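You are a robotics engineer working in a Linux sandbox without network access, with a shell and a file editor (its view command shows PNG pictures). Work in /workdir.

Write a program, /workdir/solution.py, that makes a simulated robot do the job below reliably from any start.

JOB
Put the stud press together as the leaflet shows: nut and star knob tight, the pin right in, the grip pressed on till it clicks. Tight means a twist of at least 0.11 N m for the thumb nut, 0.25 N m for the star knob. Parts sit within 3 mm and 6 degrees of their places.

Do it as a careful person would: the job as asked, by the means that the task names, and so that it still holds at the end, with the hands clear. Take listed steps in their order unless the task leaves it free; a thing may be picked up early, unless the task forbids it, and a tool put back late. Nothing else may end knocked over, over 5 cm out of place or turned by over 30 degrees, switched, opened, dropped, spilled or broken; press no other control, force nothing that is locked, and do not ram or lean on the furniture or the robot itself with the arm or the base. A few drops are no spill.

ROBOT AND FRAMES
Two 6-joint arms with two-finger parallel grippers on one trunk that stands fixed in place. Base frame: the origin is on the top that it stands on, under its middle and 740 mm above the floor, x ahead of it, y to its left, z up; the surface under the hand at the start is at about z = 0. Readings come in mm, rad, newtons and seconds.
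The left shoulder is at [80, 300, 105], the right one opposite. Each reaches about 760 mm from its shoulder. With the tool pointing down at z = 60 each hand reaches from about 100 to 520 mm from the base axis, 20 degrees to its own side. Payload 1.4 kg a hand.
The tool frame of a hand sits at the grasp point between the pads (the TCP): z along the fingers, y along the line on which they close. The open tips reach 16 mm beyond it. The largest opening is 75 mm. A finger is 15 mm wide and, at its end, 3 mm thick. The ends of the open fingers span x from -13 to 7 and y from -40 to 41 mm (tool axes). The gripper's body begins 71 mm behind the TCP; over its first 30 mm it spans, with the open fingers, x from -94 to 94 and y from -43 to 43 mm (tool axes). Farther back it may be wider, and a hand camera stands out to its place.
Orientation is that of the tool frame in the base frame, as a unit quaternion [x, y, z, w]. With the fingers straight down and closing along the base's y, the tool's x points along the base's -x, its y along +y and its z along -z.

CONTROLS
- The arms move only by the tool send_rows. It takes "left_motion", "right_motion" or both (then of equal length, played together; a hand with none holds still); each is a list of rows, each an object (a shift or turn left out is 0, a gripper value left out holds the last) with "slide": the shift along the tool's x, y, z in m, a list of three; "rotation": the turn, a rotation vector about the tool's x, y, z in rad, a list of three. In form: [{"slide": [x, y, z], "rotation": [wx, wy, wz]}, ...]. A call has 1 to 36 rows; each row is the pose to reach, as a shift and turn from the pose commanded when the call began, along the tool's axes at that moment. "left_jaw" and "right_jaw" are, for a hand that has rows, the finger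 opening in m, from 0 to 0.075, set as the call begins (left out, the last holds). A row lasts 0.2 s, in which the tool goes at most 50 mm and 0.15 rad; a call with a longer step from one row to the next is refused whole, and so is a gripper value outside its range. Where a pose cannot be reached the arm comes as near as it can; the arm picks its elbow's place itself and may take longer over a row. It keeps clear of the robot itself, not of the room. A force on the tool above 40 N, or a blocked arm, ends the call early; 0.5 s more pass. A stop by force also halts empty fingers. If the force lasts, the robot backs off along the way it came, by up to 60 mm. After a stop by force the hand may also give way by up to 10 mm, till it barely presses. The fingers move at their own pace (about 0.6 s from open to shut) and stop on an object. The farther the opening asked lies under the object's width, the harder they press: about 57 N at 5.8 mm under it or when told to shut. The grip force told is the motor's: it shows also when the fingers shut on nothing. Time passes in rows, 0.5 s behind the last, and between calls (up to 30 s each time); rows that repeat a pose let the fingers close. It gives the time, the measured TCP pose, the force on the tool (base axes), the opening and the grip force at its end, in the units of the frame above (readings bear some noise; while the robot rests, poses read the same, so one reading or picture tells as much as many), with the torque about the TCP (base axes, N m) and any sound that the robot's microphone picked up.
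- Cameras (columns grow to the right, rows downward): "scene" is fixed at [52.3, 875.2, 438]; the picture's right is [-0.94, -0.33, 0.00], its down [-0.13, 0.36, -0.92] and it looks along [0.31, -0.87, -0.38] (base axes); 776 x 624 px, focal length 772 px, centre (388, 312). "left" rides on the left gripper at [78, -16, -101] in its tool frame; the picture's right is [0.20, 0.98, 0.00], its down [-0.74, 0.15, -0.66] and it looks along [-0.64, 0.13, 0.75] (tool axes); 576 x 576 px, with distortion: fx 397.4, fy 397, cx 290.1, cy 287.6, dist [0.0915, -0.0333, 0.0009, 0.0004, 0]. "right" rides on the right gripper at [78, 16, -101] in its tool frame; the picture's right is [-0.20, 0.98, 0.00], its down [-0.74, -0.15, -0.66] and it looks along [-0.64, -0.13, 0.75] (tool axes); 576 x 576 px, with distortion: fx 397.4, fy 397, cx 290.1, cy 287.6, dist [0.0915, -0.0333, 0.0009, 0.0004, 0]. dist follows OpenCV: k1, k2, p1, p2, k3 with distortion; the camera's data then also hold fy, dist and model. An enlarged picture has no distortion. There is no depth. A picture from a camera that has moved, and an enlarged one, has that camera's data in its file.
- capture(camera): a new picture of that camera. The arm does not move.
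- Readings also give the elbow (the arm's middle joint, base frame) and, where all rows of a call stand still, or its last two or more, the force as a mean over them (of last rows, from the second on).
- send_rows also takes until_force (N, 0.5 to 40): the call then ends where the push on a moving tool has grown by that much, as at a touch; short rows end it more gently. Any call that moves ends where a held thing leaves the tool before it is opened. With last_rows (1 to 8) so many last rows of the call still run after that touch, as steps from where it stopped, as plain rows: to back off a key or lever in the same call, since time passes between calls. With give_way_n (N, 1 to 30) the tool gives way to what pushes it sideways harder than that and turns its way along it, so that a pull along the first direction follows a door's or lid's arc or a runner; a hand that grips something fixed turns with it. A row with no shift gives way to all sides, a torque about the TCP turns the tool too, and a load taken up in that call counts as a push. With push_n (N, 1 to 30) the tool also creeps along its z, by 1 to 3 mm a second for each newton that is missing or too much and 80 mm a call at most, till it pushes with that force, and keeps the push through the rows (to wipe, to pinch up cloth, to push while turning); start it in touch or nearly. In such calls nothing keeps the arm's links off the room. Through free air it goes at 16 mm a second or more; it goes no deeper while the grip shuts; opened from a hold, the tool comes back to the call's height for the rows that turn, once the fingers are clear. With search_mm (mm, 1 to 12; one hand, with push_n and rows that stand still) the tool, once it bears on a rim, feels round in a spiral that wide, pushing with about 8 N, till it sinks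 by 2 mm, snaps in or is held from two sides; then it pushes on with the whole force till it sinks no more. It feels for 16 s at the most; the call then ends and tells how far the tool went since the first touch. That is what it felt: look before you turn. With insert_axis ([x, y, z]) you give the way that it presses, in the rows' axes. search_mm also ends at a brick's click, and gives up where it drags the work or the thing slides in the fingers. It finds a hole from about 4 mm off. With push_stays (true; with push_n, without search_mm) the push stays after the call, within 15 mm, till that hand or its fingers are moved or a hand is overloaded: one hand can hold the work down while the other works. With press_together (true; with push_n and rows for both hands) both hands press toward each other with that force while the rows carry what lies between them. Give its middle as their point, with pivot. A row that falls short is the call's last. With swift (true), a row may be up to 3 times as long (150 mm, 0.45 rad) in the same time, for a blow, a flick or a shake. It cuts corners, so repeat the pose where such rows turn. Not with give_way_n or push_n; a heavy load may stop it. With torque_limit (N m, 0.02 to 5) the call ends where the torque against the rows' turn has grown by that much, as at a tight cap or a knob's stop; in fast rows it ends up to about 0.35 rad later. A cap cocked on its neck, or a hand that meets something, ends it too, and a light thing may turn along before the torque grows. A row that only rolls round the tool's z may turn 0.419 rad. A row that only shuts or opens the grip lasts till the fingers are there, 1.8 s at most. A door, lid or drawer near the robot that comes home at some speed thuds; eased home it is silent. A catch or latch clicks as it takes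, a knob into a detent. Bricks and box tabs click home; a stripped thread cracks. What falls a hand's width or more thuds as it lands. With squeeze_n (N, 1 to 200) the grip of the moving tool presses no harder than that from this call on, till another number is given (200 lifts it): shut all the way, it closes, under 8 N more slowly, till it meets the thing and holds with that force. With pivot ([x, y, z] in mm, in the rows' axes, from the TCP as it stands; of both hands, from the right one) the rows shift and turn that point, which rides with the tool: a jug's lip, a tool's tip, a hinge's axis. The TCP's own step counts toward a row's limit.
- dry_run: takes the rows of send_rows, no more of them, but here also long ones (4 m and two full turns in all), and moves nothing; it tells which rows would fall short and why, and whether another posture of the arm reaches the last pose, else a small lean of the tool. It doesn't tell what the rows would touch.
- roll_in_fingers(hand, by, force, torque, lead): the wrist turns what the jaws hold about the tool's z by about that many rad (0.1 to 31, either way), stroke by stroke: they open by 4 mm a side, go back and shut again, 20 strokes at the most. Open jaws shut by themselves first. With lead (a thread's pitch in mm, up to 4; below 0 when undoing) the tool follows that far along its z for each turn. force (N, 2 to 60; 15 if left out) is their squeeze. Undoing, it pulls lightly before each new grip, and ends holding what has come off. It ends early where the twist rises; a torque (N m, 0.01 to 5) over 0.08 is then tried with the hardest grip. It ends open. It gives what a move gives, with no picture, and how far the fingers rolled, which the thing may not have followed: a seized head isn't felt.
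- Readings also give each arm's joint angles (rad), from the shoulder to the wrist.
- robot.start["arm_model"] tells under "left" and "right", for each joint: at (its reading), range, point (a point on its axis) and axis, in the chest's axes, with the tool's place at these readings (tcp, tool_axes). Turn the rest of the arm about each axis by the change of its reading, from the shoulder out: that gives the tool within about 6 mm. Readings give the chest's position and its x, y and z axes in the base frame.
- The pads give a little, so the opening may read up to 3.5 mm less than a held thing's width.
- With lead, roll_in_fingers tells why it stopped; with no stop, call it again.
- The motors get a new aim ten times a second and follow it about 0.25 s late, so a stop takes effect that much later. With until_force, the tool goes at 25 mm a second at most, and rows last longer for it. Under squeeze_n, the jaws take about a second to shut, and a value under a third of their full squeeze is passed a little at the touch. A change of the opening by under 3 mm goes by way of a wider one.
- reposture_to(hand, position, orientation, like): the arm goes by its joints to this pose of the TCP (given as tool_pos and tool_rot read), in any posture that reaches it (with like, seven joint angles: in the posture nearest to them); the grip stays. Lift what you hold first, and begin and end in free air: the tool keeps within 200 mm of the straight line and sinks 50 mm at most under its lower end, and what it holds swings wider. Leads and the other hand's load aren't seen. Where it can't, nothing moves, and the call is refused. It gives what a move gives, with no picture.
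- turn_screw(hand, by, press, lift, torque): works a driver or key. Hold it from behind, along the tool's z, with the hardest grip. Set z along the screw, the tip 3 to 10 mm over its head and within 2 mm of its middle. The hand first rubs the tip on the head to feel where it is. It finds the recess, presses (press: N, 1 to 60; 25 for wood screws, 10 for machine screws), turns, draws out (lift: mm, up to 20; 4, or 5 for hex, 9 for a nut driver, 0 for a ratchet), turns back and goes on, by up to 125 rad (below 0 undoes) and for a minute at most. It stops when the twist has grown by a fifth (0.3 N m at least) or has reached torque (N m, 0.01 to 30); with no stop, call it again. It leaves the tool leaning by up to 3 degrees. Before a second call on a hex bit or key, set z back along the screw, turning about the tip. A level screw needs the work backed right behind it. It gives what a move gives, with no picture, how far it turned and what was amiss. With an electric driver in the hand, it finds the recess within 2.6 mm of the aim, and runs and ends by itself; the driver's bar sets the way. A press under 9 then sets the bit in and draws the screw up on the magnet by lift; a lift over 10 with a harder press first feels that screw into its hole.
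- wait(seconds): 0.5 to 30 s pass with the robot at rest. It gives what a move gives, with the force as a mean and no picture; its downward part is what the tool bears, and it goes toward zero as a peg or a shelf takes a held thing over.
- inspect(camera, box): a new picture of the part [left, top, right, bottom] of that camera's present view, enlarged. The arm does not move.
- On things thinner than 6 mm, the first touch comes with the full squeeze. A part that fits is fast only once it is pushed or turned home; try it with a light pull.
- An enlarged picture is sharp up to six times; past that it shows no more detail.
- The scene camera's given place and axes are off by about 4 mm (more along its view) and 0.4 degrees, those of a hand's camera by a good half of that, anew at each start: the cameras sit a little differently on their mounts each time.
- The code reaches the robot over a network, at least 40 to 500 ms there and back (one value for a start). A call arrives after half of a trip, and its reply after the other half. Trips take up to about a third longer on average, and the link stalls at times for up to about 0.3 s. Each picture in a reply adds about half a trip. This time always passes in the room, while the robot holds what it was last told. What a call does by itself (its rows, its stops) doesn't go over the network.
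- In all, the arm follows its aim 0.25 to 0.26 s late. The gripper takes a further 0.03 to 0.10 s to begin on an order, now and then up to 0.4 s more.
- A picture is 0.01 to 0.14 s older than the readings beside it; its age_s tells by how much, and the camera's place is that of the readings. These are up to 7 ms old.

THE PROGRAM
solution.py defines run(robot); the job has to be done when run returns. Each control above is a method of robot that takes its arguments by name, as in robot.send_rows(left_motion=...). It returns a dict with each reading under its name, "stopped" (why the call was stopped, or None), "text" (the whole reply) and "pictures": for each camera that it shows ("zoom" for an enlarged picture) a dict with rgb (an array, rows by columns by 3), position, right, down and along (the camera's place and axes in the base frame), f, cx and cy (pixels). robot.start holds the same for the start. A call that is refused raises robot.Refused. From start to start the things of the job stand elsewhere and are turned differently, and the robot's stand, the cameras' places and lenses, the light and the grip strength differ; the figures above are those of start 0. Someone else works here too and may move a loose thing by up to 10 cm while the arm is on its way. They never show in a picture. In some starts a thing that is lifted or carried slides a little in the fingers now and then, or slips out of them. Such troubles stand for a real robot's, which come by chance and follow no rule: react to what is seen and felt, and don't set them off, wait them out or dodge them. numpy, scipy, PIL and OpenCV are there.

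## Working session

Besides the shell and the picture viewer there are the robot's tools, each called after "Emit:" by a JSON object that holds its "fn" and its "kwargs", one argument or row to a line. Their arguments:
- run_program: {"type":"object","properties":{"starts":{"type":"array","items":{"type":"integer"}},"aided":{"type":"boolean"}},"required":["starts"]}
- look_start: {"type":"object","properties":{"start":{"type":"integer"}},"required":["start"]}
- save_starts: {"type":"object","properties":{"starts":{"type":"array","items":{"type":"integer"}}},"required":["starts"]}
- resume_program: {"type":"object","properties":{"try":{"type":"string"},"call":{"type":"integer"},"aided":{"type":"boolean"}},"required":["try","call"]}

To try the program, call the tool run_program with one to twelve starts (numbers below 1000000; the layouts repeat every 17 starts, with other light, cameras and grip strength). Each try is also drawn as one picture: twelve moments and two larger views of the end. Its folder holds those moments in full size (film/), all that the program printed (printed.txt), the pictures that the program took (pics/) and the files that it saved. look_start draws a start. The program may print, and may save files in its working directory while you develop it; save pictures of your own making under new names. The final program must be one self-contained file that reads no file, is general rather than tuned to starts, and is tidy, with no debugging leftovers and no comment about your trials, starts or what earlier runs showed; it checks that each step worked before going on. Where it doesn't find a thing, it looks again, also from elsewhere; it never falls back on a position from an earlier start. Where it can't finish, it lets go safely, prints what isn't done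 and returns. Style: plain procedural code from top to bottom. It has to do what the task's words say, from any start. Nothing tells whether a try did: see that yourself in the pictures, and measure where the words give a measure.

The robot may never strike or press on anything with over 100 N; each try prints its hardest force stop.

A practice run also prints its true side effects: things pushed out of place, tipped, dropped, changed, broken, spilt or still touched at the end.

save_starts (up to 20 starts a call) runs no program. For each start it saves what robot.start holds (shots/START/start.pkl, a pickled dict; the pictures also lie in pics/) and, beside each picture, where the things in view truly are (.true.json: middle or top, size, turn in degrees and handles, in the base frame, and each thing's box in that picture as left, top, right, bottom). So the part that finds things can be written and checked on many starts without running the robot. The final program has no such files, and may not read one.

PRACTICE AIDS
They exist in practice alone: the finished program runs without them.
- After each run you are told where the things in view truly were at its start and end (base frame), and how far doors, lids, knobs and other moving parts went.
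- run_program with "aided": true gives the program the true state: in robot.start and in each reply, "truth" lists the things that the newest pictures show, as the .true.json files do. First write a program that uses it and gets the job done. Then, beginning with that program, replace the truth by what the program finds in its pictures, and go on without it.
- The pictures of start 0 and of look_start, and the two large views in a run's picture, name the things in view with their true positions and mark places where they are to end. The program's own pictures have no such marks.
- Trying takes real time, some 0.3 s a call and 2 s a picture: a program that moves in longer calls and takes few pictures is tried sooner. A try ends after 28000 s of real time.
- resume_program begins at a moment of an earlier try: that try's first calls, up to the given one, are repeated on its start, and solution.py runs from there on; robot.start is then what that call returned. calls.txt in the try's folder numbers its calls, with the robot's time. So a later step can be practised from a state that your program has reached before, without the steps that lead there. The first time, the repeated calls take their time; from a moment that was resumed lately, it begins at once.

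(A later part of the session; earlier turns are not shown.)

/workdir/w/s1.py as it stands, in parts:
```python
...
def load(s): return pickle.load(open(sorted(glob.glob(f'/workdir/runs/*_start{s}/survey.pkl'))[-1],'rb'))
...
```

```bash
cd /workdir && cat src/13*
```

```text
# ---------------------------------------------------------------- fitting parts

GENTLE = 27.0


def anchor(cell, view, host):
    """Corrects a view's pose so that a fixed piece of the press lies in the picture where it is known to be."""
    axes, sights = view.pose[:3, :3], sights_of(cell, host, [view])
    found = fit_shape(host.shape, host.pose, sights, block_diag(axes * [1, 1, 0.1], 0.01 * DEG * axes), (3.0, 1.5, 0.7))
    match, length = edge_match(host.shape, found, sights)
    log('   anchor', view.camera, match, length, (found - host.pose)[:3, 3])  #DEV
    if match > 0.25 and length > 40:
        view.pose = host.pose @ inverse(found) @ view.pose
    return view


def agree_with(cell, views, host):
    """Makes views agree with a part's host. The lever has play in its fork, so its heading is measured anew first."""
    if host.name == "lever":
        match, place = refit(host, sights_of(cell, host, views), loose(0, 1.5, 0, 0))
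        log('   lever', match, difference(place, host.pose) / [1, 1, 1, DEG, DEG, DEG])  #DEV
        if match > 0.25:
            host.pose = place
    return [anchor(cell, view, host) for view in views]


def seat_views(cell, thing, arms, middle, reach=42.0):
    """Enlarged pictures round a point of the press from these hands, made to agree with the part's host."""
    host = cell.things[STEPS[thing.name].host]
    reach *= 2 if host.name == "lever" else 1
    return agree_with(cell, [look(cell, arm, middle + reach * np.r_[np.eye(3), -np.eye(3)]) for arm in arms], host)


def post_watcher(cell, arm, thing):
    """Brings the other hand's camera to watch from the side as a held part is fitted. Gives the arms that can look."""
    step, watcher, (seat, way) = STEPS[thing.name], cell.arms[OTHER[arm.name]], seat_of(cell, thing)
    if watcher.stays:
        return [arm, watcher]
    mouth = seat[:3, 3] + way * (0 if thing.name == "lever" else step.depth)
    own = unit(np.cross(way, np.cross(camera_pose(arm, arm.joints)[:3, 3] - mouth, way)))
    points = mouth + np.outer(np.linspace(8, HOVER + 14, 40), way) + RANDOM.uniform(-7, 7, (40, 3))
    angles = np.linspace(*stroke_ends(cell, arm, thing), 6) if step.twist else np.zeros(1)
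    tools = seat @ turn(Z, angles) @ inverse(arm.grasp)
    arm.booked = list(joints_for(arm, np.r_[tools, tools[:1] @ pose(-BACK * Z)]))
    posted = go_and_see(cell, watcher, points, screens_for(cell, thing), lambda ways: 2 * (ways @ own) ** 2 + 2 * abs(ways @ way - 0.3))
    arm.booked = []
    return [arm, watcher] if posted else [arm]


def tool_at(cell, arm, out):
    """The tool's pose with the held part so far out from its place. The ram goes by way of where the spring stands."""
    seat, way = seat_of(cell, arm.holds)
    if arm.holds.name == "ram":
        seat = shifted(seat, (cell.things["spring"].pose - seat)[:3, 3] * [1, 1, 0] * np.interp(out, [82, 94], [0, 0.7]))
    return shifted(seat, way * out) @ inverse(arm.grasp)


def line_up(cell, arm, lookers, out, within, free):
    """Runs the held part up to so far out from its place till the cameras see it come there, but for the free direction."""
    for attempt in range(7):
        goal = tool_at(cell, arm, out)
        trace(cell, arm, joints_for(arm, goal) + arm.run_up)
        measure_grasp(cell, arm, seat_views(cell, arm.holds, lookers, arm.holds.pose[:3, 3]))
        miss = difference(tool_at(cell, arm, out) @ arm.grasp, arm.holds.pose)
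        log('   line', miss / [1, 1, 1, DEG, DEG, DEG])  #DEV
        correct(arm, goal, 0.6 if attempt else 1.0)
        if attempt and norm(np.cross(miss[:3], free)) < within and norm(miss[:3]) < 2 and norm(miss[3:]) < 1.5 * DEG:
            break


def feel_round(cell, arm, goal, way, push):
    """Leads the soft arm round in a widening spiral, so that a part that bears on a rim slips into the hole."""
    across = unit(np.cross(way, RANDOM.normal(size=3)))
    shifts = rot(np.outer(np.arange(30) * 0.7, way)) @ across * np.r_[np.linspace(1.5, 5 + push, 27), 3, 1.5, 0][:, None]
    trace(cell, arm, joints_for(arm, shifted(goal, shifts)), -push * way)


def feed_in(cell, arm, lookers, mouth):
    """Tries the held part in a mouth so far out from its place and, if it enters, feeds it on, pushing where it sticks.

    Gives how far it is still out.
    """
    thing, step, (seat, way) = arm.holds, STEPS[arm.holds.name], seat_of(cell, arm.holds)
    trace(cell, arm, joints_for(arm, tool_at(cell, arm, max(mouth - 4.5, -1.0))) + arm.run_up)
    pushes = [push for push in (0, 0, 1.5, 3, 6, 9, 13, 18, 24, 30) if push <= step.push]
    before, stuck, cell.clicked = mouth, 0, False
    while True:
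        if thing.name == "lever":
            measure_grasp(cell, arm, seat_views(cell, thing, lookers, thing.pose[:3, 3]))
        out = off_seat(cell, thing)[0]
        log('   feed', pushes[stuck], out, difference(thing.pose, seat) / [1, 1, 1, DEG, DEG, DEG], arm.force)  #DEV
        stuck = max(stuck - 2, 0) if out < before - 2.3 else stuck + 1
        home = cell.clicked if thing.name == "grip" else out < (step.caught if step.twist else step.short + 0.8)
        if home or stuck >= (len(pushes) if out < mouth - 2.3 else 1 if mouth in (0, 100) else 3):
            return out
        goal, before = tool_at(cell, arm, max(out - (4 if stuck else 8), step.short - 2)), min(out, before)
        if stuck and pushes[stuck] < 5:
            feel_round(cell, arm, goal, way, pushes[stuck])
        else:
            slide(cell, arm, goal, 2.5, push=-pushes[stuck] * way)


def bring_to_press(cell, arm, tool):
    """Carries the held part to just off its place, which has this tool pose. Gives the arms whose cameras see it."""
    thing, step = arm.holds, STEPS[arm.holds.name]
    thing.spin = inverse(cell.things[step.host].pose @ step.seat) @ tool @ arm.grasp
    hover = tool_at(cell, arm, step.depth + HOVER)
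    park(cell, cell.arms[OTHER[arm.name]])
    travel(cell, arm, joints_for(arm, hover))
    settle(cell, arm, hover, 2.0)
    lookers = post_watcher(cell, arm, thing)
    measure_grasp(cell, arm, [look(cell, each, outline_of(thing)) for each in lookers])
    snapshot(cell, 'hover ' + thing.name)  #DEV
    return lookers


def insert(cell, arm, lookers):
    """Puts the held part into its place. Where it meets a second rim on the way, it is lined up anew."""
    thing, step = arm.holds, STEPS[arm.holds.name]
    mouth, way = step.depth, seat_of(cell, thing)[1]
    for _ in range(6):
        arm.run_up = run_up(arm, tool_at(cell, arm, mouth), way)
        line_up(cell, arm, lookers, mouth + 3.5, 0.8, way)
        out = feed_in(cell, arm, lookers, mouth)
        if out < step.caught:
            return
        mouth = out + 0.5 if 12 < out < mouth - 6 else mouth
    raise Trouble(f"the {thing.name} would not go in")


def fetch_and_insert(cell, thing):
    """Gives the arm that now holds the part in its place, and the arms whose cameras see it."""
    arm, tool = fetch(cell, thing)
    snapshot(cell, 'held ' + thing.name)  #DEV
    lookers = bring_to_press(cell, arm, tool)
    insert(cell, arm, lookers)
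    return arm, lookers


def inspect_seat(cell, thing, lookers):
    """Measures a part that was let go on the press. Tells whether it is there."""
    middle, reach = outline_of(thing).mean(axis=0), max(42.0, thing.shape.radius)
    sights = sights_of(cell, thing, seat_views(cell, thing, lookers, middle, reach))
    thing.pose = max(spun(thing, thing.pose), key=lambda guess: edge_match(
        thing.shape, fit_shape(thing.shape, guess, sights, loose(1, 8, 1, 0.5)), sights))
    match, thing.pose = refit(thing, sights, loose(2, 3 if len(thing.turns) == 1 else 12, 2, 1))
    log('  seated', thing.name, 'match', match, np.array(off_seat(cell, thing)) / [1, 1, DEG], difference(thing.pose, seat_of(cell, thing)[0]) / [1, 1, 1, DEG, DEG, DEG])  #DEV
    show(cell, 'seated', sights, thing, thing.pose)  #DEV
    return match > 0.3


def sits(cell, thing, within=None):
    """Whether a part is in line with its place and right in it, or no farther out than this."""
    out, beside, askew = off_seat(cell, thing)
    return -2.5 < out < (within or min(STEPS[thing.name].caught + 0.3, 2.4)) and beside < 2.4 and askew < 5.5 * DEG


def stroke_gap(thing):
    return 2 * norm(thing.shape.corners[:, :2]).max() + LEAVE - 1


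def stroke_ends(cell, arm, thing):
    """The angles between which the hand has room to turn a part on its thread."""
    angles, space = np.arange(-120, 121, 4) * DEG, surroundings(cell, arm, [thing.name], alone=True)
    joints = joints_for(arm, seat_of(cell, thing)[0] @ turn(Z, angles) @ inverse(arm.grasp))
    ease = np.minimum(50 * joint_room(joints) - 2, clearance(cell, space, arm, joints, stroke_gap(thing)))
    stretches = ndimage.label(ease >= min(ease[24:31].min(), 1.0))[0]
    low, high = angles[stretches == stretches[30]][[0, -1]]
    return low, min(high, low + 144 * DEG)


def screw_on(cell, arm, lookers):
    """Turns the held part down its thread stroke by stroke, till the wrist has twice felt it tight.

    The fingers squeeze only so hard that they slip before the thread comes to harm.
    """
    thing, step, (seat, way) = arm.holds, STEPS[arm.holds.name], seat_of(cell, arm.holds)
    (low, high), grasp = stroke_ends(cell, arm, thing), shifted(arm.grasp, -Y * arm.grasp[1, 3])
    log('  strokes', low / DEG, high / DEG)  #DEV

    def sweep(start, end, waits, **options):
        angles = np.r_[[start] * waits, np.linspace(start, end, int(abs(end - start) / 0.13) + 2)]
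        return trace(cell, arm, joints_for(arm, shifted(seat, way * max(out, 0)) @ turn(Z, angles) @ inverse(grasp)), **options)

    arm.holds, out, squeeze, twists = None, off_seat(cell, thing)[0], GENTLE, []
    advance, turned, tight = step.pitch * (high - low) / (2 * np.pi), 0.0, 0
    for stroke in range(int((step.depth + 6) / advance)):
        stopped = sweep(high if stroke else 0.0, low, 0, push=-way * 3 * (out > step.caught - 2.5), torque_limit=1.2 * step.twist)
        twists.append((arm.torque + np.cross((arm.tool - seat)[:3, 3], arm.force) / 1000) @ way)
        tight += stopped or twists[-1] - np.clip(np.median(twists), -0.03, 0.08) > step.twist
        out, turned = out - advance, turned + high - low
        log('   turn', stroke, out, 'twist', twists[-1], arm.force, arm.gap, arm.squeeze, (unchain(inverse(arm.foot) @ arm.aim) - arm.motors) / DEG)  #DEV
        sweep(low, high, 3, jaw=stroke_gap(thing))
        if tight == 2 or turned > (6 if out < 3 else 12):
            thing.pose = shifted(thing.pose, way * (max(out, 0) - off_seat(cell, thing)[0]))
            if not (inspect_seat(cell, thing, lookers) and sits(cell, thing, step.depth)):
                raise Trouble(f"the {thing.name} is not on its thread")
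            if tight == 2 and sits(cell, thing):
                return
            if off_seat(cell, thing)[0] > out + 0.6 * step.pitch and sits(cell, thing):
                squeeze *= 1.3
            out, turned, tight = off_seat(cell, thing)[0], 0.0, tight * sits(cell, thing)
        jaws(cell, arm, 0, min(squeeze, 200))
        if not -8 < arm.gap - arm.width < 5:
            raise Trouble(f"the {thing.name} is not on its thread")
    raise Trouble(f"the {thing.name} would not come tight")


def push_home(cell, thing, push):
    """Presses on a part's end with the shut fingertips."""
    way, out = seat_of(cell, thing)[1], off_seat(cell, thing)[0]
    axes = Rotation.random(4000, RANDOM).as_matrix()
    axes = axes[axes[:, :, 2] @ way < -0.4]
    tools = pose(apply(seat_of(cell, thing)[0], Z * thing.shape.corners[:, 2].max()), axes) @ pose([-1.5, 0, -16])
    costs = [handling_costs(cell, arm, surroundings(cell, arm, [thing.name], alone=True), tools, 0.0, (out + HOVER) * way)
             + 3 * angle_between(axes[:, :, 2], -way) for arm in cell.arms.values()]
    if not np.isfinite(np.min(costs)):
        raise Trouble(f"the {thing.name} cannot be reached")
    side, k = divmod(np.argmin(costs), len(tools))
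    arm, tool = cell.arms[HANDS[side]], tools[k]
    park(cell, cell.arms[OTHER[arm.name]])
    travel(cell, arm, joints_for(arm, shifted(tool, (out + HOVER) * way)), 1.0)
    settle(cell, arm, shifted(tool, (out + 7) * way), 1.0)
    slide(cell, arm, shifted(tool, (out - 2) * way), 2.0)
    for share in (0.5, 1.0):
        slide(cell, arm, tool, 2.0, push=-way * share * push)
        log('   push', difference(arm.tool, tool)[:3], arm.force)  #DEV
    slide(cell, arm, shifted(tool, (out + HOVER) * way))


def press_in(cell, thing, within):
    """Presses a part that is on its way in till it is seen to be right in and, if it is the grip, has clicked."""
    for attempt in range(5):
        middle, host = outline_of(thing).mean(axis=0), cell.things[STEPS[thing.name].host]
        outline = np.r_[middle + 50 * np.eye(3), middle - 50 * np.eye(3), outline_of(host)[:8 * (host.name == "lever")]]
        views = look_round(cell, thing, outline, 2, across=[1.5 * seat_of(cell, thing)[1]])
        sights = sights_of(cell, thing, agree_with(cell, views, host))
        match, thing.pose = refit(thing, sights, loose(2, 1, 1))
        log('  pressed', match, np.array(off_seat(cell, thing)) / [1, 1, DEG], cell.clicked)  #DEV
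        show(cell, 'seated', sights, thing, thing.pose)  #DEV
        if match < 0.3:
            raise Trouble(f"the {thing.name} is not where it was put")
        if sits(cell, thing, within) and (cell.clicked or thing.name != "grip"):
            return
        push_home(cell, thing, STEPS[thing.name].push * min(attempt + 1, 3) / 3)
        thing.pose = seat_of(cell, thing)[0]
    raise Trouble(f"the {thing.name} would not go right in")


def take_in_place(cell, thing):
    """Takes hold of a part that is already on its thread. Gives the arm."""
    out, way = off_seat(cell, thing)[0], seat_of(cell, thing)[1]
    arm, costs, tools = min(((arm, *seat_options(cell, arm, thing, thing.grasps)) for arm in cell.arms.values()),
                            key=lambda option: option[1].min())
    grasp, spin = np.unravel_index(costs.argmin(), costs.shape)
    arm.grasp, arm.width = thing.grasps.poses[grasp], thing.grasps.widths[grasp]
    thing.spin = thing.spin @ inverse(seat_of(cell, thing)[0]) @ tools[grasp, spin] @ arm.grasp
    tool = shifted(tools[grasp, spin], way * max(out, 0))
    park(cell, cell.arms[OTHER[arm.name]])
    travel(cell, arm, joints_for(arm, tool @ pose(-BACK * Z)), stroke_gap(thing))
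    settle(cell, arm, tool @ pose(-BACK * Z), 1.5)
    settle(cell, arm, tool, 1.0, 3)
    jaws(cell, arm, 0, GENTLE)
    arm.holds, thing.pose = thing, arm.tool @ arm.grasp
    return arm


def in_place(cell, thing, within=None):
    """Whether a part that no hand holds is already on the press, as after it has slipped into its place."""
    if holder_of(cell, thing):
        return False
    locate(cell, thing)
    return sits(cell, thing, within)


def confirm(cell, thing, lookers):
    """Makes sure that a part sits in its place."""
    if not (inspect_seat(cell, thing, lookers) and sits(cell, thing)):
        thing.fitted = thing.checked = False
        raise Trouble(f"the {thing.name} does not sit right")


def leave_in_place(cell, arm, thing, lookers):
    back_off(cell, arm, max(arm.gap, arm.width + LEAVE))
    confirm(cell, thing, lookers)


def fit_part(cell, thing):
    """Fetches a part, puts it in its place and makes sure that it sits there."""
    if not in_place(cell, thing):
        arm, lookers = fetch_and_insert(cell, thing)
        leave_in_place(cell, arm, thing, lookers)
    thing.fitted = True


def fit_ram(cell, ram):
    """Puts the ram through spring and bore, and lets go of it only if the spring is still there to bear it."""
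    spring = cell.things["spring"]
    if not in_place(cell, ram):
        arm, tool = fetch(cell, ram)
        snapshot(cell, 'held ram')  #DEV
        lookers = bring_to_press(cell, arm, tool)
        confirm(cell, spring, lookers)
        insert(cell, arm, lookers)
        confirm(cell, spring, lookers)
        leave_in_place(cell, arm, ram, lookers)
    ram.fitted = True


def fit_threaded(cell, thing):
    """Fetches the nut or the knob, sets it on its stud and screws it tight."""
    if in_place(cell, thing, STEPS[thing.name].depth + 2):
        arm = take_in_place(cell, thing)
        lookers = post_watcher(cell, arm, thing)
    else:
        arm, lookers = fetch_and_insert(cell, thing)
    screw_on(cell, arm, lookers)
    leave_in_place(cell, arm, thing, lookers)
    if thing.name == "knob":
        remeasure(cell, cell.things["head"], loose(1, 2, 0.2, 0.1))
    thing.fitted = True


def remeasure(cell, thing, spread):
    """Measures a fitted part from several sides, as others are to go onto it."""
    thing.pose = seat_of(cell, thing)[0]
    views = look_round(cell, thing, outline_of(thing), 3)
    views = [anchor(cell, view, cell.things[STEPS[thing.name].host]) for view in views]
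    match, place = refit(thing, sights_of(cell, thing, views), spread)
    log('  again', thing.name, match, difference(place, seat_of(cell, thing)[0]) / [1, 1, 1, DEG, DEG, DEG])  #DEV
    show(cell, 'seated', sights_of(cell, thing, views), thing, place)  #DEV
    if match > 0.3:
        thing.pose = place


def reserve_room(cell):
    """Chooses a posture for the hand with the pin that leaves the hand with the lever a good one too."""
    (left, right), lever, pin = cell.arms.values(), cell.things["lever"], cell.things["pin"]
    left.reserved, options = [], [(np.inf, [])]
    costs, tools = seat_options(cell, right, lever, lever.grasps)
    for k in np.argsort(costs[:, 0])[:40:5]:
        right.reserved = [joints_for(right, tools[k, 0])]
        pin_costs, pin_tools = seat_options(cell, left, pin, pin.grasps)
        tool = pin_tools.reshape(-1, 4, 4)[pin_costs.argmin()]
        options.append((costs[k, 0] + pin_costs.min(), joints_for(left, shifted(tool, np.outer([0, 45], seat_of(cell, pin)[1])))))
    log('  reserve', [round(float(option[0]), 1) for option in options])  #DEV
    left.reserved, right.reserved = min(options, key=lambda option: option[0])[1], []


def fit_lever(cell, lever):
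    """The lever would tip out of its fork, so the right hand goes on holding it there; the left has the pin ready."""
    (left, right), pin = cell.arms.values(), cell.things["pin"]
    if not holder_of(cell, lever):
        if not left.holds:
            locate(cell, pin)
            if lying_options(cell, left, pin, pin.grasps, pin.pose[None], lift_for(cell, pin))[0].min() > 4:
                fetch(cell, pin)
        if left.holds:
            set_aside(cell, left)
        reserve_room(cell)
    right.reserved = [joints_for(right, fetch(cell, lever)[1])]
    snapshot(cell, 'got lever')  #DEV
    fetch(cell, pin)
    lookers = fetch_and_insert(cell, lever)[1]
    line_up(cell, right, lookers, 0.0, 0.5, seat_of(cell, pin)[1])
    right.stays = lever.fitted = True


def fit_pin(cell, pin):
    """Puts the pin through fork and lever, lets go of both, and presses the pin right in."""
    left, right = cell.arms.values()
    if right.holds and not in_place(cell, pin, 12.0):
        fetch_and_insert(cell, pin)
        back_off(cell, left, left.width + LEAVE)
    if right.holds:
        back_off(cell, right, right.width + SPARE)
    left.reserved = right.reserved = []
    snapshot(cell, 'pin in')  #DEV
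    press_in(cell, pin, 1.2)
    remeasure(cell, cell.things["lever"], loose(0.5, 2))
    pin.fitted = True


def fit_grip(cell, grip):
    """Slides the grip onto the lever, presses it on till it clicks, and sees that the pin has not worked its way out."""
    if not in_place(cell, grip, 25.0):
        arm = fetch_and_insert(cell, grip)[0]
        back_off(cell, arm, arm.width + LEAVE)
        if cell.clicked:
            grip.pose = seat_of(cell, grip)[0]
    press_in(cell, grip, 2.5)
    press_in(cell, cell.things["pin"], 1.2)
    grip.fitted = True
```

```bash
cd /workdir && for s in 14 18 22 28 15 26; do echo == $s; grep -n -i "out of reach" runs/016_start$s/replies.txt | cut -c1-400 | head -5; grep -n "STOP\|TROUBLE" runs/016_start$s/log.txt | cut -c1-330 | head -14; done; cat w/devlog.py
```

```text
== 14
4122:left hand out of reach, approached as far as the arm can: row 35 (row 35: joint 1 at its end (1 is at the shoulder); short by 27.0 mm and 0.105 rad)
4212:left hand out of reach, approached as far as the arm can: row 3 (row 3: joint 1 at its end (1 is at the shoulder); short by 17.0 mm and 0.07 rad)
4302:left hand out of reach, approached as far as the arm can: row 2 (row 2: joint 1 at its end (1 is at the shoulder); short by 6.0 mm and 0.017 rad)
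4346:left hand out of reach, approached as far as the arm can: row 3 (row 3: joint 1 at its end (1 is at the shoulder); short by 9.0 mm and 0.035 rad)
4436:left hand out of reach, approached as far as the arm can: row 3 (row 3: joint 1 at its end (1 is at the shoulder); short by 17.0 mm and 0.07 rad)
69:[517] TROUBLE the fingers missed the guide
118:[763] STOP left None [ 0.3 -0.4  1. ] 09]
123:[763] TROUBLE row 1 steps farther than a row can; nothing moved
124:[765] STOP left None [-0.2  0.4 -0.7] 09]
129:[766] TROUBLE row 1 steps farther than a row can; nothing moved
130:[768] STOP left None [ 1.1 -0.8 -0.6] 09]
136:[770] STOP left None [0.3 1.6 0.8] 09]
141:[770] TROUBLE row 1 steps farther than a row can; nothing moved
142:[773] STOP left None [ 0.  -0.7  0.6] 09]
148:[777] STOP left None [-0.3  1.2  0.7] 09]
153:[778] STOP left None [-0.8  0.3  1. ] 09]
158:[778] TROUBLE row 1 steps farther than a row can; nothing moved
159:[780] STOP left None [-0.3 -0.1  0.4] 09]
165:[782] STOP left None [-0.5 -0.6  1.6] 09]
== 18
1261:left hand out of reach, approached as far as the arm can: row 4 (row 4: joint 4 at its end (1 is at the shoulder); short by 7.0 mm and 0.017 rad)
1305:left hand out of reach, approached as far as the arm can: row 2 (row 2: joint 4 at its end (1 is at the shoulder); short by 7.0 mm and 0.017 rad)
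1349:left hand out of reach, approached as far as the arm can: row 1 (row 1: joint 4 at its end (1 is at the shoulder); short by 6.0 mm and 0.052 rad)
1393:left hand out of reach, approached as far as the arm can: row 1 (row 1: joint 4 at its end (1 is at the shoulder); short by 6.0 mm and 0.052 rad)
1437:left hand out of reach, approached as far as the arm can: row 1 (row 1: joint 4 at its end (1 is at the shoulder); short by 6.0 mm and 0.052 rad)
21:[364] STOP left None [ 0.1  0.7 -0.6] 0.003]
26:[364] TROUBLE row 1 steps farther than a row can; nothing moved
27:[365] STOP left None [-0.6 -0.9  0.4] 0.003]
32:[365] TROUBLE row 1 steps farther than a row can; nothing moved
33:[366] STOP left None [-0.3  1.1 -0.3] 0.003]
38:[366] TROUBLE row 1 steps farther than a row can; nothing moved
39:[368] STOP left None [0.4 0.3 0.4] 0.003]
44:[368] TROUBLE row 1 steps farther than a row can; nothing moved
46:[374] STOP left None [ 0.3 -0.1 -0.6] 0.003]
51:[374] TROUBLE row 1 steps farther than a row can; nothing moved
52:[375] STOP left None [ 0.4  1.3 -0.2] 0.003]
57:[376] TROUBLE row 1 steps farther than a row can; nothing moved
58:[377] STOP left None [-0.3 -0.8 -0.9] 0.003]
63:[377] TROUBLE row 1 steps farther than a row can; nothing moved
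== 22
14640:right hand out of reach, approached as far as the arm can: row 29 (row 29: joint 6 at its end (1 is at the shoulder); short by 11.0 mm and 0.017 rad)
14730:right hand out of reach, approached as far as the arm can: row 2 (row 2: joint 6 at its end (1 is at the shoulder); short by 16.0 mm and 0.087 rad)
14774:right hand out of reach, approached as far as the arm can: row 3 (row 3: joint 6 at its end (1 is at the shoulder); short by 10.0 mm and 0.035 rad)
14890:right hand out of reach, approached as far as the arm can: row 2 (row 2: joint 6 at its end (1 is at the shoulder); short by 5.0 mm and 0.017 rad)
14912:right hand out of reach, approached as far as the arm can: row 3 (row 3: joint 6 at its end (1 is at the shoulder); short by 18.0 mm and 0.07 rad)
237:[866] STOP right stopped in row 4 (right hand): the torque grew by the amount asked; the commanded pose is now the measured one [-1.9 -0.9 -1. ] 
243:[872] STOP right stopped in row 4 (right hand): the torque grew by the amount asked; the commanded pose is now the measured one [-2.5 -0.7 -0.4] 
371:[1103] STOP left stopped in row 14 (left hand): the torque grew by the amount asked; the commanded pose is now the measured one [-0.1 -0.9  1.4] 
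373:[1109] STOP left stopped in row 4 (left hand): the torque grew by the amount asked; the commanded pose is now the measured one [-0.5  0.8  0.6] 
442:[1217] STOP right stopped in row 27 (right hand): the held thing left the tool; the commanded pose is now the measured one [-0.07  1.    1.76] 
443:[1217] TROUBLE the ram slipped out of the fingers
462:[1497] TROUBLE the fingers missed the ram
562:[1652] STOP right None [-1.1  0.  -0.5] lder); short by 11.0 mm and 0.017 rad)
566:[1652] TROUBLE row 1 steps farther than a row can; nothing moved
567:[1655] STOP right None [ 1.4 -2.  -0.6] lder); short by 16.0 mm and 0.087 rad)
573:[1658] STOP right None [ 1.  -0.5 -0.6] lder); short by 10.0 mm and 0.035 rad)
582:[1668] STOP right None [-0.1  0.4  0. ] ulder); short by 5.0 mm and 0.017 rad)
586:[1669] STOP right None [1.3 0.5 0.3] ulder); short by 18.0 mm and 0.07 rad)
590:[1669] TROUBLE row 1 steps farther than a row can; nothing moved
== 28
3063:right hand out of reach, approached as far as the arm can: row 13 (row 13: joint 4, 6 at its end (1 is at the shoulder); short by 29.0 mm and 0.105 rad)
3110:right hand out of reach, approached as far as the arm can: row 1 (row 1: joint 4, 6 at its end (1 is at the shoulder); short by 4.0 mm and 0.017 rad)
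3180:right hand out of reach, approached as far as the arm can: row 2 (row 2: joint 4, 6 at its end (1 is at the shoulder); short by 5.0 mm and 0.017 rad)
3675:right hand out of reach, approached as far as the arm can: row 1 (row 1: joint 4, 6 at its end (1 is at the shoulder); short by 4.0 mm and 0.017 rad)
3699:right hand out of reach, approached as far as the arm can: row 2 (row 2: joint 4, 6 at its end (1 is at the shoulder); short by 5.0 mm and 0.017 rad)
109:[501] TROUBLE the nut is no longer where it was
111:[518] STOP right None [-0.9  0.7  0.5] ulder); short by 29.0 mm and 0.105 rad)
115:[521] STOP right None [-0.2  1.1  1.4] oulder); short by 4.0 mm and 0.017 rad)
121:[528] STOP right None [-1.1 -0.1 -0.1] oulder); short by 5.0 mm and 0.017 rad)
125:[580] STOP right None [-1.5 -0.3 -0.4] oulder); short by 4.0 mm and 0.017 rad)
129:[582] STOP right None [-0.9  0.1  0.7] oulder); short by 5.0 mm and 0.017 rad)
133:[584] STOP right None [0.5 1.4 0.7] oulder); short by 6.0 mm and 0.035 rad)
137:[586] STOP right None [ 0.4 -0.1  0.1] ulder); short by 19.0 mm and 0.087 rad)
141:[588] STOP right None [0.  0.1 0.3] oulder); short by 5.0 mm and 0.017 rad)
145:[590] STOP right None [-0.4  0.5  1.3] oulder); short by 5.0 mm and 0.017 rad)
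149:[591] STOP right None [ 1.1 -0.6 -1.5] oulder); short by 5.0 mm and 0.017 rad)
153:[593] STOP right None [-1.   0.   1.1] oulder); short by 6.0 mm and 0.035 rad)
157:[594] STOP right None [ 0.9  0.7 -0.3] houlder); short by 5.0 mm and 0.017 rad)
161:[596] STOP right None [-0.6  0.   1. ] oulder); short by 20.0 mm and 0.087 rad)
== 15
199:[801] STOP right stopped in row 9 (right hand): the torque grew by the amount asked; the commanded pose is now the measured one [-1.1 -0.9  0.3] 
205:[807] STOP right stopped in row 4 (right hand): the torque grew by the amount asked; the commanded pose is now the measured one [-1.2 -0.2 -0.3] 
342:[1023] STOP left stopped in row 10 (left hand): the torque grew by the amount asked; the commanded pose is now the measured one [ 0.4 -1.5 -1.1] 
379:[1147] STOP left stopped in row 15 (left hand): the torque grew by the amount asked; the commanded pose is now the measured one [ 0.5 -1.5  1.2] 
381:[1152] STOP left stopped in row 4 (left hand): the torque grew by the amount asked; the commanded pose is now the measured one [-0.3  1.4  0.4] 
== 26
219:[912] STOP right stopped in row 4 (right hand): the torque grew by the amount asked; the commanded pose is now the measured one [ 0.  -0.6 -0.8] 
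221:[918] STOP right stopped in row 4 (right hand): the torque grew by the amount asked; the commanded pose is now the measured one [-0.4 -1.2  0.7] 
351:[1280] STOP left stopped in row 5 (left hand): the torque grew by the amount asked; the commanded pose is now the measured one [ 1.9 -0.3  0.4] 
353:[1287] STOP left stopped in row 4 (left hand): the torque grew by the amount asked; the commanded pose is now the measured one [-0.2  1.3  0.1] 
721:[1955] TROUBLE something is in the right hand's way
801:[2260] TROUBLE the grip would not go right in
import os as _os, time as _time, pickle as _pickle
np.set_printoptions(precision=2, suppress=True, linewidth=220)
_LOG = open('log.txt', 'w') if '/runs/' in _os.getcwd() else None
_T0 = _time.time()
def log(*a):
    a = [f'{x:.2f}' if isinstance(x, (float, np.floating)) else x for x in a]
    print(f'[{_time.time()-_T0:.0f}]', *a, file=_LOG, flush=True)
def overlay(view, items, screens=(), crop=None, size=480, col=(0,255,255)):
    im = view.rgb[..., ::-1].copy(); o=np.zeros(2); k=size/im.shape[0]
    if crop is not None:
        px=project(view,crop); h=np.ptp(px,axis=0).max()/2+10; c=(px.min(0)+px.max(0))/2; o=c-h; k=size/(2*h)
    else: o=o-.5+.5/k
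    im=cv2.warpAffine(im,np.array([[k,0,-o[0]*k],[0,k,-o[1]*k]]),(size,size),flags=cv2.INTER_CUBIC)
    im=(255*(im/255)**.75).astype(np.uint8)
    for shape,place in items:
        e,out=seen_edges(view,shape,place,[s for s in list(screens)+list(items) if s[1] is not place])
        for p in np.round((project(view,apply(place,e[:,:3]))-o)*k).astype(int):
            if 0<=p[0]<size and 0<=p[1]<size: im[p[1]:p[1]+2,p[0]:p[0]+2]=col
    return im[::-1,::-1].copy() if view.camera!='scene' else im
_N=[0]
def show(cell, tag, sights, thing, place):
    if _LOG is None or not sights: return
    _N[0]+=1; ims=[]
    for view,screens in sights:
        items=[(thing.shape,place)]
        if tag in('grasp','seated') and thing.name in STEPS:
            h=cell.things[STEPS[thing.name].host]
            if h.pose is not None: items.append((h.shape,h.pose))
        ims.append(overlay(view,items,screens,size=576))
    cv2.imwrite(f'{_N[0]:03d}_{tag}_{thing.name}.jpg',np.hstack(ims)); log('      pic',_N[0])
    vs=[]
    for v,s in sights:
        w=Record(**v.__dict__); w.shades=w.colours=None; w.rgb=cv2.imencode('.png',v.rgb)[1]
        names={id(x):n for n,x in cell.shapes.items()}; w.screens=[(names[id(a)],b) for a,b in s]; vs.append(w)
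    _pickle.dump((thing.name,thing.pose,place,vs),open(f'{_N[0]:03d}.pkl','wb'))
class Counted:
    def __init__(s, robot, n=0): s.r=robot; s.n=n; s.start=robot.start; s.Refused=robot.Refused; s.t=0; s.f=open('replies.txt','w')
    def __getattr__(s, name):
        f=getattr(s.r,name)
        def call(**k):
            s.n+=1; r=f(**k); s.t=r.get('t',s.t)
            print('#',s.n,name,{a:(len(b) if 'motion' in a else b) for a,b in k.items()},'\n'+r['text'],file=s.f,flush=True)
            for l in r['text'].splitlines():
                if any(w in l.lower() for w in ('sound','heard','click','thud','crack','microphone')): log('SOUND',s.n,l)
            return r
        return call
def keep(cell, tag, views):
    robot,cell.robot=cell.robot,None
    _pickle.dump((cell,views,None,{}),open(f'{tag}.pkl','wb')); cell.robot=robot
def snapshot(cell, tag):
    robot=cell.robot; r=robot.wait(seconds=0.5); cell.robot=None
    _pickle.dump((robot.n,cell),open(f'snap_{robot.n}.pkl','wb')); cell.robot=robot
    open('/workdir/w/snaps.txt','a').write(f"{_os.getcwd()}/snap_{robot.n}.pkl {r['t']} {sum(r['left_tool_pos'])+sum(r['right_tool_pos'])}\n")
    log('SNAP',tag,'call',robot.n,'t',r['t'],'cpu',_time.process_time())
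    if tag in HOOKS: HOOKS.pop(tag)(cell)
HOOKS={}
def resumed(robot):
    S=robot.start
    if S['t']<1: return None
    rows=[l.split() for l in open('/workdir/w/snaps.txt')]
    f=min(rows,key=lambda r:abs(float(r[1])-S['t'])+abs(float(r[2])-sum(S['left_tool_pos'])-sum(S['right_tool_pos'])))
    n,cell=_pickle.load(open(f[0],'rb')); log('RESUMED',f,S['t']); cell.robot=Counted(robot,n)
    cell.shapes.update(press_shapes())
    for t in cell.things.values(): t.grasps=possible_grasps(cell.shapes,t.name); t.pairs=None; t.shape=cell.shapes[t.name]
    take_readings(cell,S)
    for t in cell.things.values():
        t.__dict__.setdefault('handled',False); t.failures=0
    return cell
def record(arm):
    if _LOG: open('rec.txt','a').write(' '.join(map(str,[SIDE[arm.name],int(arm.holds is not None),*unchain(inverse(arm.foot)@arm.aim),*arm.motors,*arm.force,*arm.torque]))+'\n')
```

```bash
cd /workdir && sed -n 4080,4150p runs/016_start14/replies.txt | grep -i "^#\|left_joint\|left hand\|left_tool\|joint" | cut -c1-260; echo; sed -n 1215,1310p runs/016_start18/replies.txt | grep -i "^#\|left_joint\|left hand\|left_tool\|joint" | cut -c1-260; echo;  sed -n 14600,14660p runs/016_start22/replies.txt | grep -i "^#\|right hand\|right_tool\|joint" | cut -c1-260; echo; sed -n 3020,3120p runs/016_start28/replies.txt | grep -i "^#\|right hand\|right_tool\|joint" | cut -c1-260; python3 -c "
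import pickle
s=pickle.load(open('shots/0/start.pkl','rb'))
for h in ('left','right'): print(s['arm_model'][h]['range'], s['arm_model'][h]['at'])
"
```

```text
right_joint angles: [0.005, -0.696, 0.0, 1.901, 1.293, 1.576, 0.009]
left joints allow a turn about the tool's z of: [1.745, -2.094]
# 278 send_rows {'left_motion': 36} 
left_tool_pos: [-52.0, 320.5, 627.8]
left_tool_rot: [0.424, -0.236, -0.403, 0.776]
left_joint angles: [1.431, -1.086, 0.0, 1.466, 0.223, 0.698, -0.761]
right_joint angles: [0.005, -0.696, 0.0, 1.901, 1.293, 1.576, 0.009]
left joints allow a turn about the tool's z of: [1.222, -3.316]
# 279 send_rows {'left_motion': 36} 
left_tool_pos: [205.6, 405.6, 661.5]
left_tool_rot: [0.251, 0.284, 0.742, -0.553]
left_joint angles: [3.014, -1.182, 0.0, 1.791, -0.813, 0.815, -1.07]
left hand out of reach, approached as far as the arm can: row 35 (row 35: joint 1 at its end (1 is at the shoulder); short by 27.0 mm and 0.105 rad)
right_joint angles: [0.005, -0.696, 0.0, 1.901, 1.293, 1.576, 0.009]
left joints allow a turn about the tool's z of: [0.873, 0.0]
# 281 wait {'seconds': 0.5} 
left_tool_pos: [205.9, 405.6, 661.6]
left_tool_rot: [0.252, 0.284, 0.743, -0.551]
left_joint angles: [3.014, -1.182, 0.0, 1.789, -0.813, 0.815, -1.068]

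left_joint angles: [0.944, -0.473, 0.0, 1.672, 1.349, 1.958, 1.775]
right_joint angles: [0.0, -0.703, 0.0, 1.904, 1.302, 1.571, -0.003]
# 91 send_rows {'left_motion': 17} 
left_tool_pos: [151.6, 333.5, 272.5]
left_tool_rot: [0.038, 0.897, 0.091, 0.43]
left_joint angles: [0.494, -0.998, 0.0, 1.813, 1.531, 2.075, 0.192]
right_joint angles: [-0.002, -0.703, 0.0, 1.904, 1.302, 1.571, -0.003]
left joints allow a turn about the tool's z of: [0.0, 0.0]
# 92 send_rows {'left_motion': 36} 
left_tool_pos: [142.9, 336.0, 273.4]
left_tool_rot: [0.025, 0.904, 0.097, 0.416]
left_joint angles: [0.326, -0.997, 0.0, 1.792, 1.534, 1.97, 0.098]
left hand out of reach, approached as far as the arm can: row 4 (row 4: joint 4 at its end (1 is at the shoulder); short by 7.0 mm and 0.017 rad)
right_joint angles: [-0.002, -0.703, 0.0, 1.904, 1.302, 1.571, -0.003]
left joints allow a turn about the tool's z of: [0.0, 0.0]
# 94 wait {'seconds': 0.5} 
left_tool_pos: [142.6, 336.4, 273.3]
left_tool_rot: [0.028, 0.904, 0.1, 0.415]
left_joint angles: [0.319, -0.997, 0.0, 1.792, 1.534, 1.967, 0.084]
right_joint angles: [-0.002, -0.703, 0.0, 1.904, 1.302, 1.571, -0.003]
# 95 send_rows {'left_motion': 36} 
left_tool_pos: [136.5, 336.8, 272.2]
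left_tool_rot: [0.033, 0.907, 0.11, 0.404]
left_joint angles: [0.099, -1.007, 0.0, 1.792, 1.518, 1.819, -0.084]
left hand out of reach, approached as far as the arm can: row 2 (row 2: joint 4 at its end (1 is at the shoulder); short by 7.0 mm and 0.017 rad)

# 881 send_rows {'right_motion': 36} 
left_joint angles: [0.946, 0.124, 0.0, 1.246, 0.86, 1.012, -0.328]
right_tool_pos: [14.6, -289.0, 567.2]
right_tool_rot: [-0.332, -0.066, -0.228, 0.913]
right_joint angles: [0.719, -1.491, 0.0, 2.082, -0.07, 1.094, -1.34]
right joints allow a turn about the tool's z of: [4.014, -0.698]
# 882 send_rows {'right_motion': 36} 
left_joint angles: [0.946, 0.124, 0.0, 1.246, 0.86, 1.012, -0.328]
right_tool_pos: [21.6, -371.4, 647.2]
right_tool_rot: [-0.035, -0.158, -0.379, 0.911]
right_joint angles: [1.248, -1.218, 0.0, 2.072, -0.757, 1.26, -2.049]
right hand out of reach, approached as far as the arm can: row 29 (row 29: joint 6 at its end (1 is at the shoulder); short by 11.0 mm and 0.017 rad)
right joints allow a turn about the tool's z of: [4.887, 0.0]
# 884 wait {'seconds': 0.5} 
left_joint angles: [0.946, 0.124, 0.0, 1.246, 0.86, 1.012, -0.328]
right_tool_pos: [21.6, -371.4, 647.2]
right_tool_rot: [-0.035, -0.158, -0.379, 0.911]

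right joints allow a turn about the tool's z of: [2.793, -1.571]
# 196 send_rows {'right_motion': 36} 
left_joint angles: [0.002, -0.702, 0.0, 1.904, 1.299, 1.573, 0.003]
right_tool_pos: [105.7, -379.1, 679.2]
right_tool_rot: [-0.042, 0.174, -0.047, 0.983]
right_joint angles: [1.016, -1.068, 0.0, 1.684, -0.367, 1.833, -1.077]
right joints allow a turn about the tool's z of: [4.014, -0.873]
# 197 send_rows {'right_motion': 35} 
left_joint angles: [0.002, -0.702, 0.0, 1.904, 1.299, 1.573, 0.003]
right_tool_pos: [234.6, -514.6, 609.5]
right_tool_rot: [0.317, 0.231, 0.025, 0.919]
right_joint angles: [2.025, -1.042, 0.0, 1.773, -1.527, 1.716, -2.032]
right hand out of reach, approached as far as the arm can: row 13 (row 13: joint 4, 6 at its end (1 is at the shoulder); short by 29.0 mm and 0.105 rad)
right joints allow a turn about the tool's z of: [4.363, 0.0]
# 198 send_rows {'left_motion': 14} 
left_joint angles: [0.81, -0.23, 0.0, 2.182, 0.778, 1.871, 0.981]
right_tool_pos: [234.6, -514.6, 609.5]
right_tool_rot: [0.317, 0.231, 0.025, 0.919]
right_joint angles: [2.025, -1.042, 0.0, 1.773, -1.527, 1.716, -2.032]
left joints allow a turn about the tool's z of: [3.316, -1.047]
# 199 inspect {'camera': 'left', 'box': [185, 78, 304, 196]} 
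# 200 send_rows {'right_motion': 25} 
left_joint angles: [0.81, -0.23, 0.0, 2.182, 0.778, 1.871, 0.981]
right_tool_pos: [236.2, -515.0, 608.3]
right_tool_rot: [0.317, 0.233, 0.024, 0.919]
right_joint angles: [2.03, -1.045, 0.0, 1.773, -1.529, 1.714, -2.039]
right hand out of reach, approached as far as the arm can: row 1 (row 1: joint 4, 6 at its end (1 is at the shoulder); short by 4.0 mm and 0.017 rad)
right joints allow a turn about the tool's z of: [4.363, 0.0]
# 201 send_rows {'left_motion': 22} 
[[-2.58309, 3.01942], [-1.53589, 2.05949], [0.0, 0.0], [0.03491, 3.05433], [-1.53589, 1.53589], [0.03491, 3.10669], [-2.05949, 2.05949]] [0.00716, 0.44838, 0.0, 1.33483, 1.37654, 1.56678, 0.00524]
[[-2.58309, 3.01942], [-1.53589, 2.05949], [0.0, 0.0], [0.03491, 3.05433], [-1.53589, 1.53589], [0.03491, 3.10669], [-2.05949, 2.05949]] [0.00628, 0.46007, 0.0, 1.28578, 1.42244, 1.56818, 0.01239]
```

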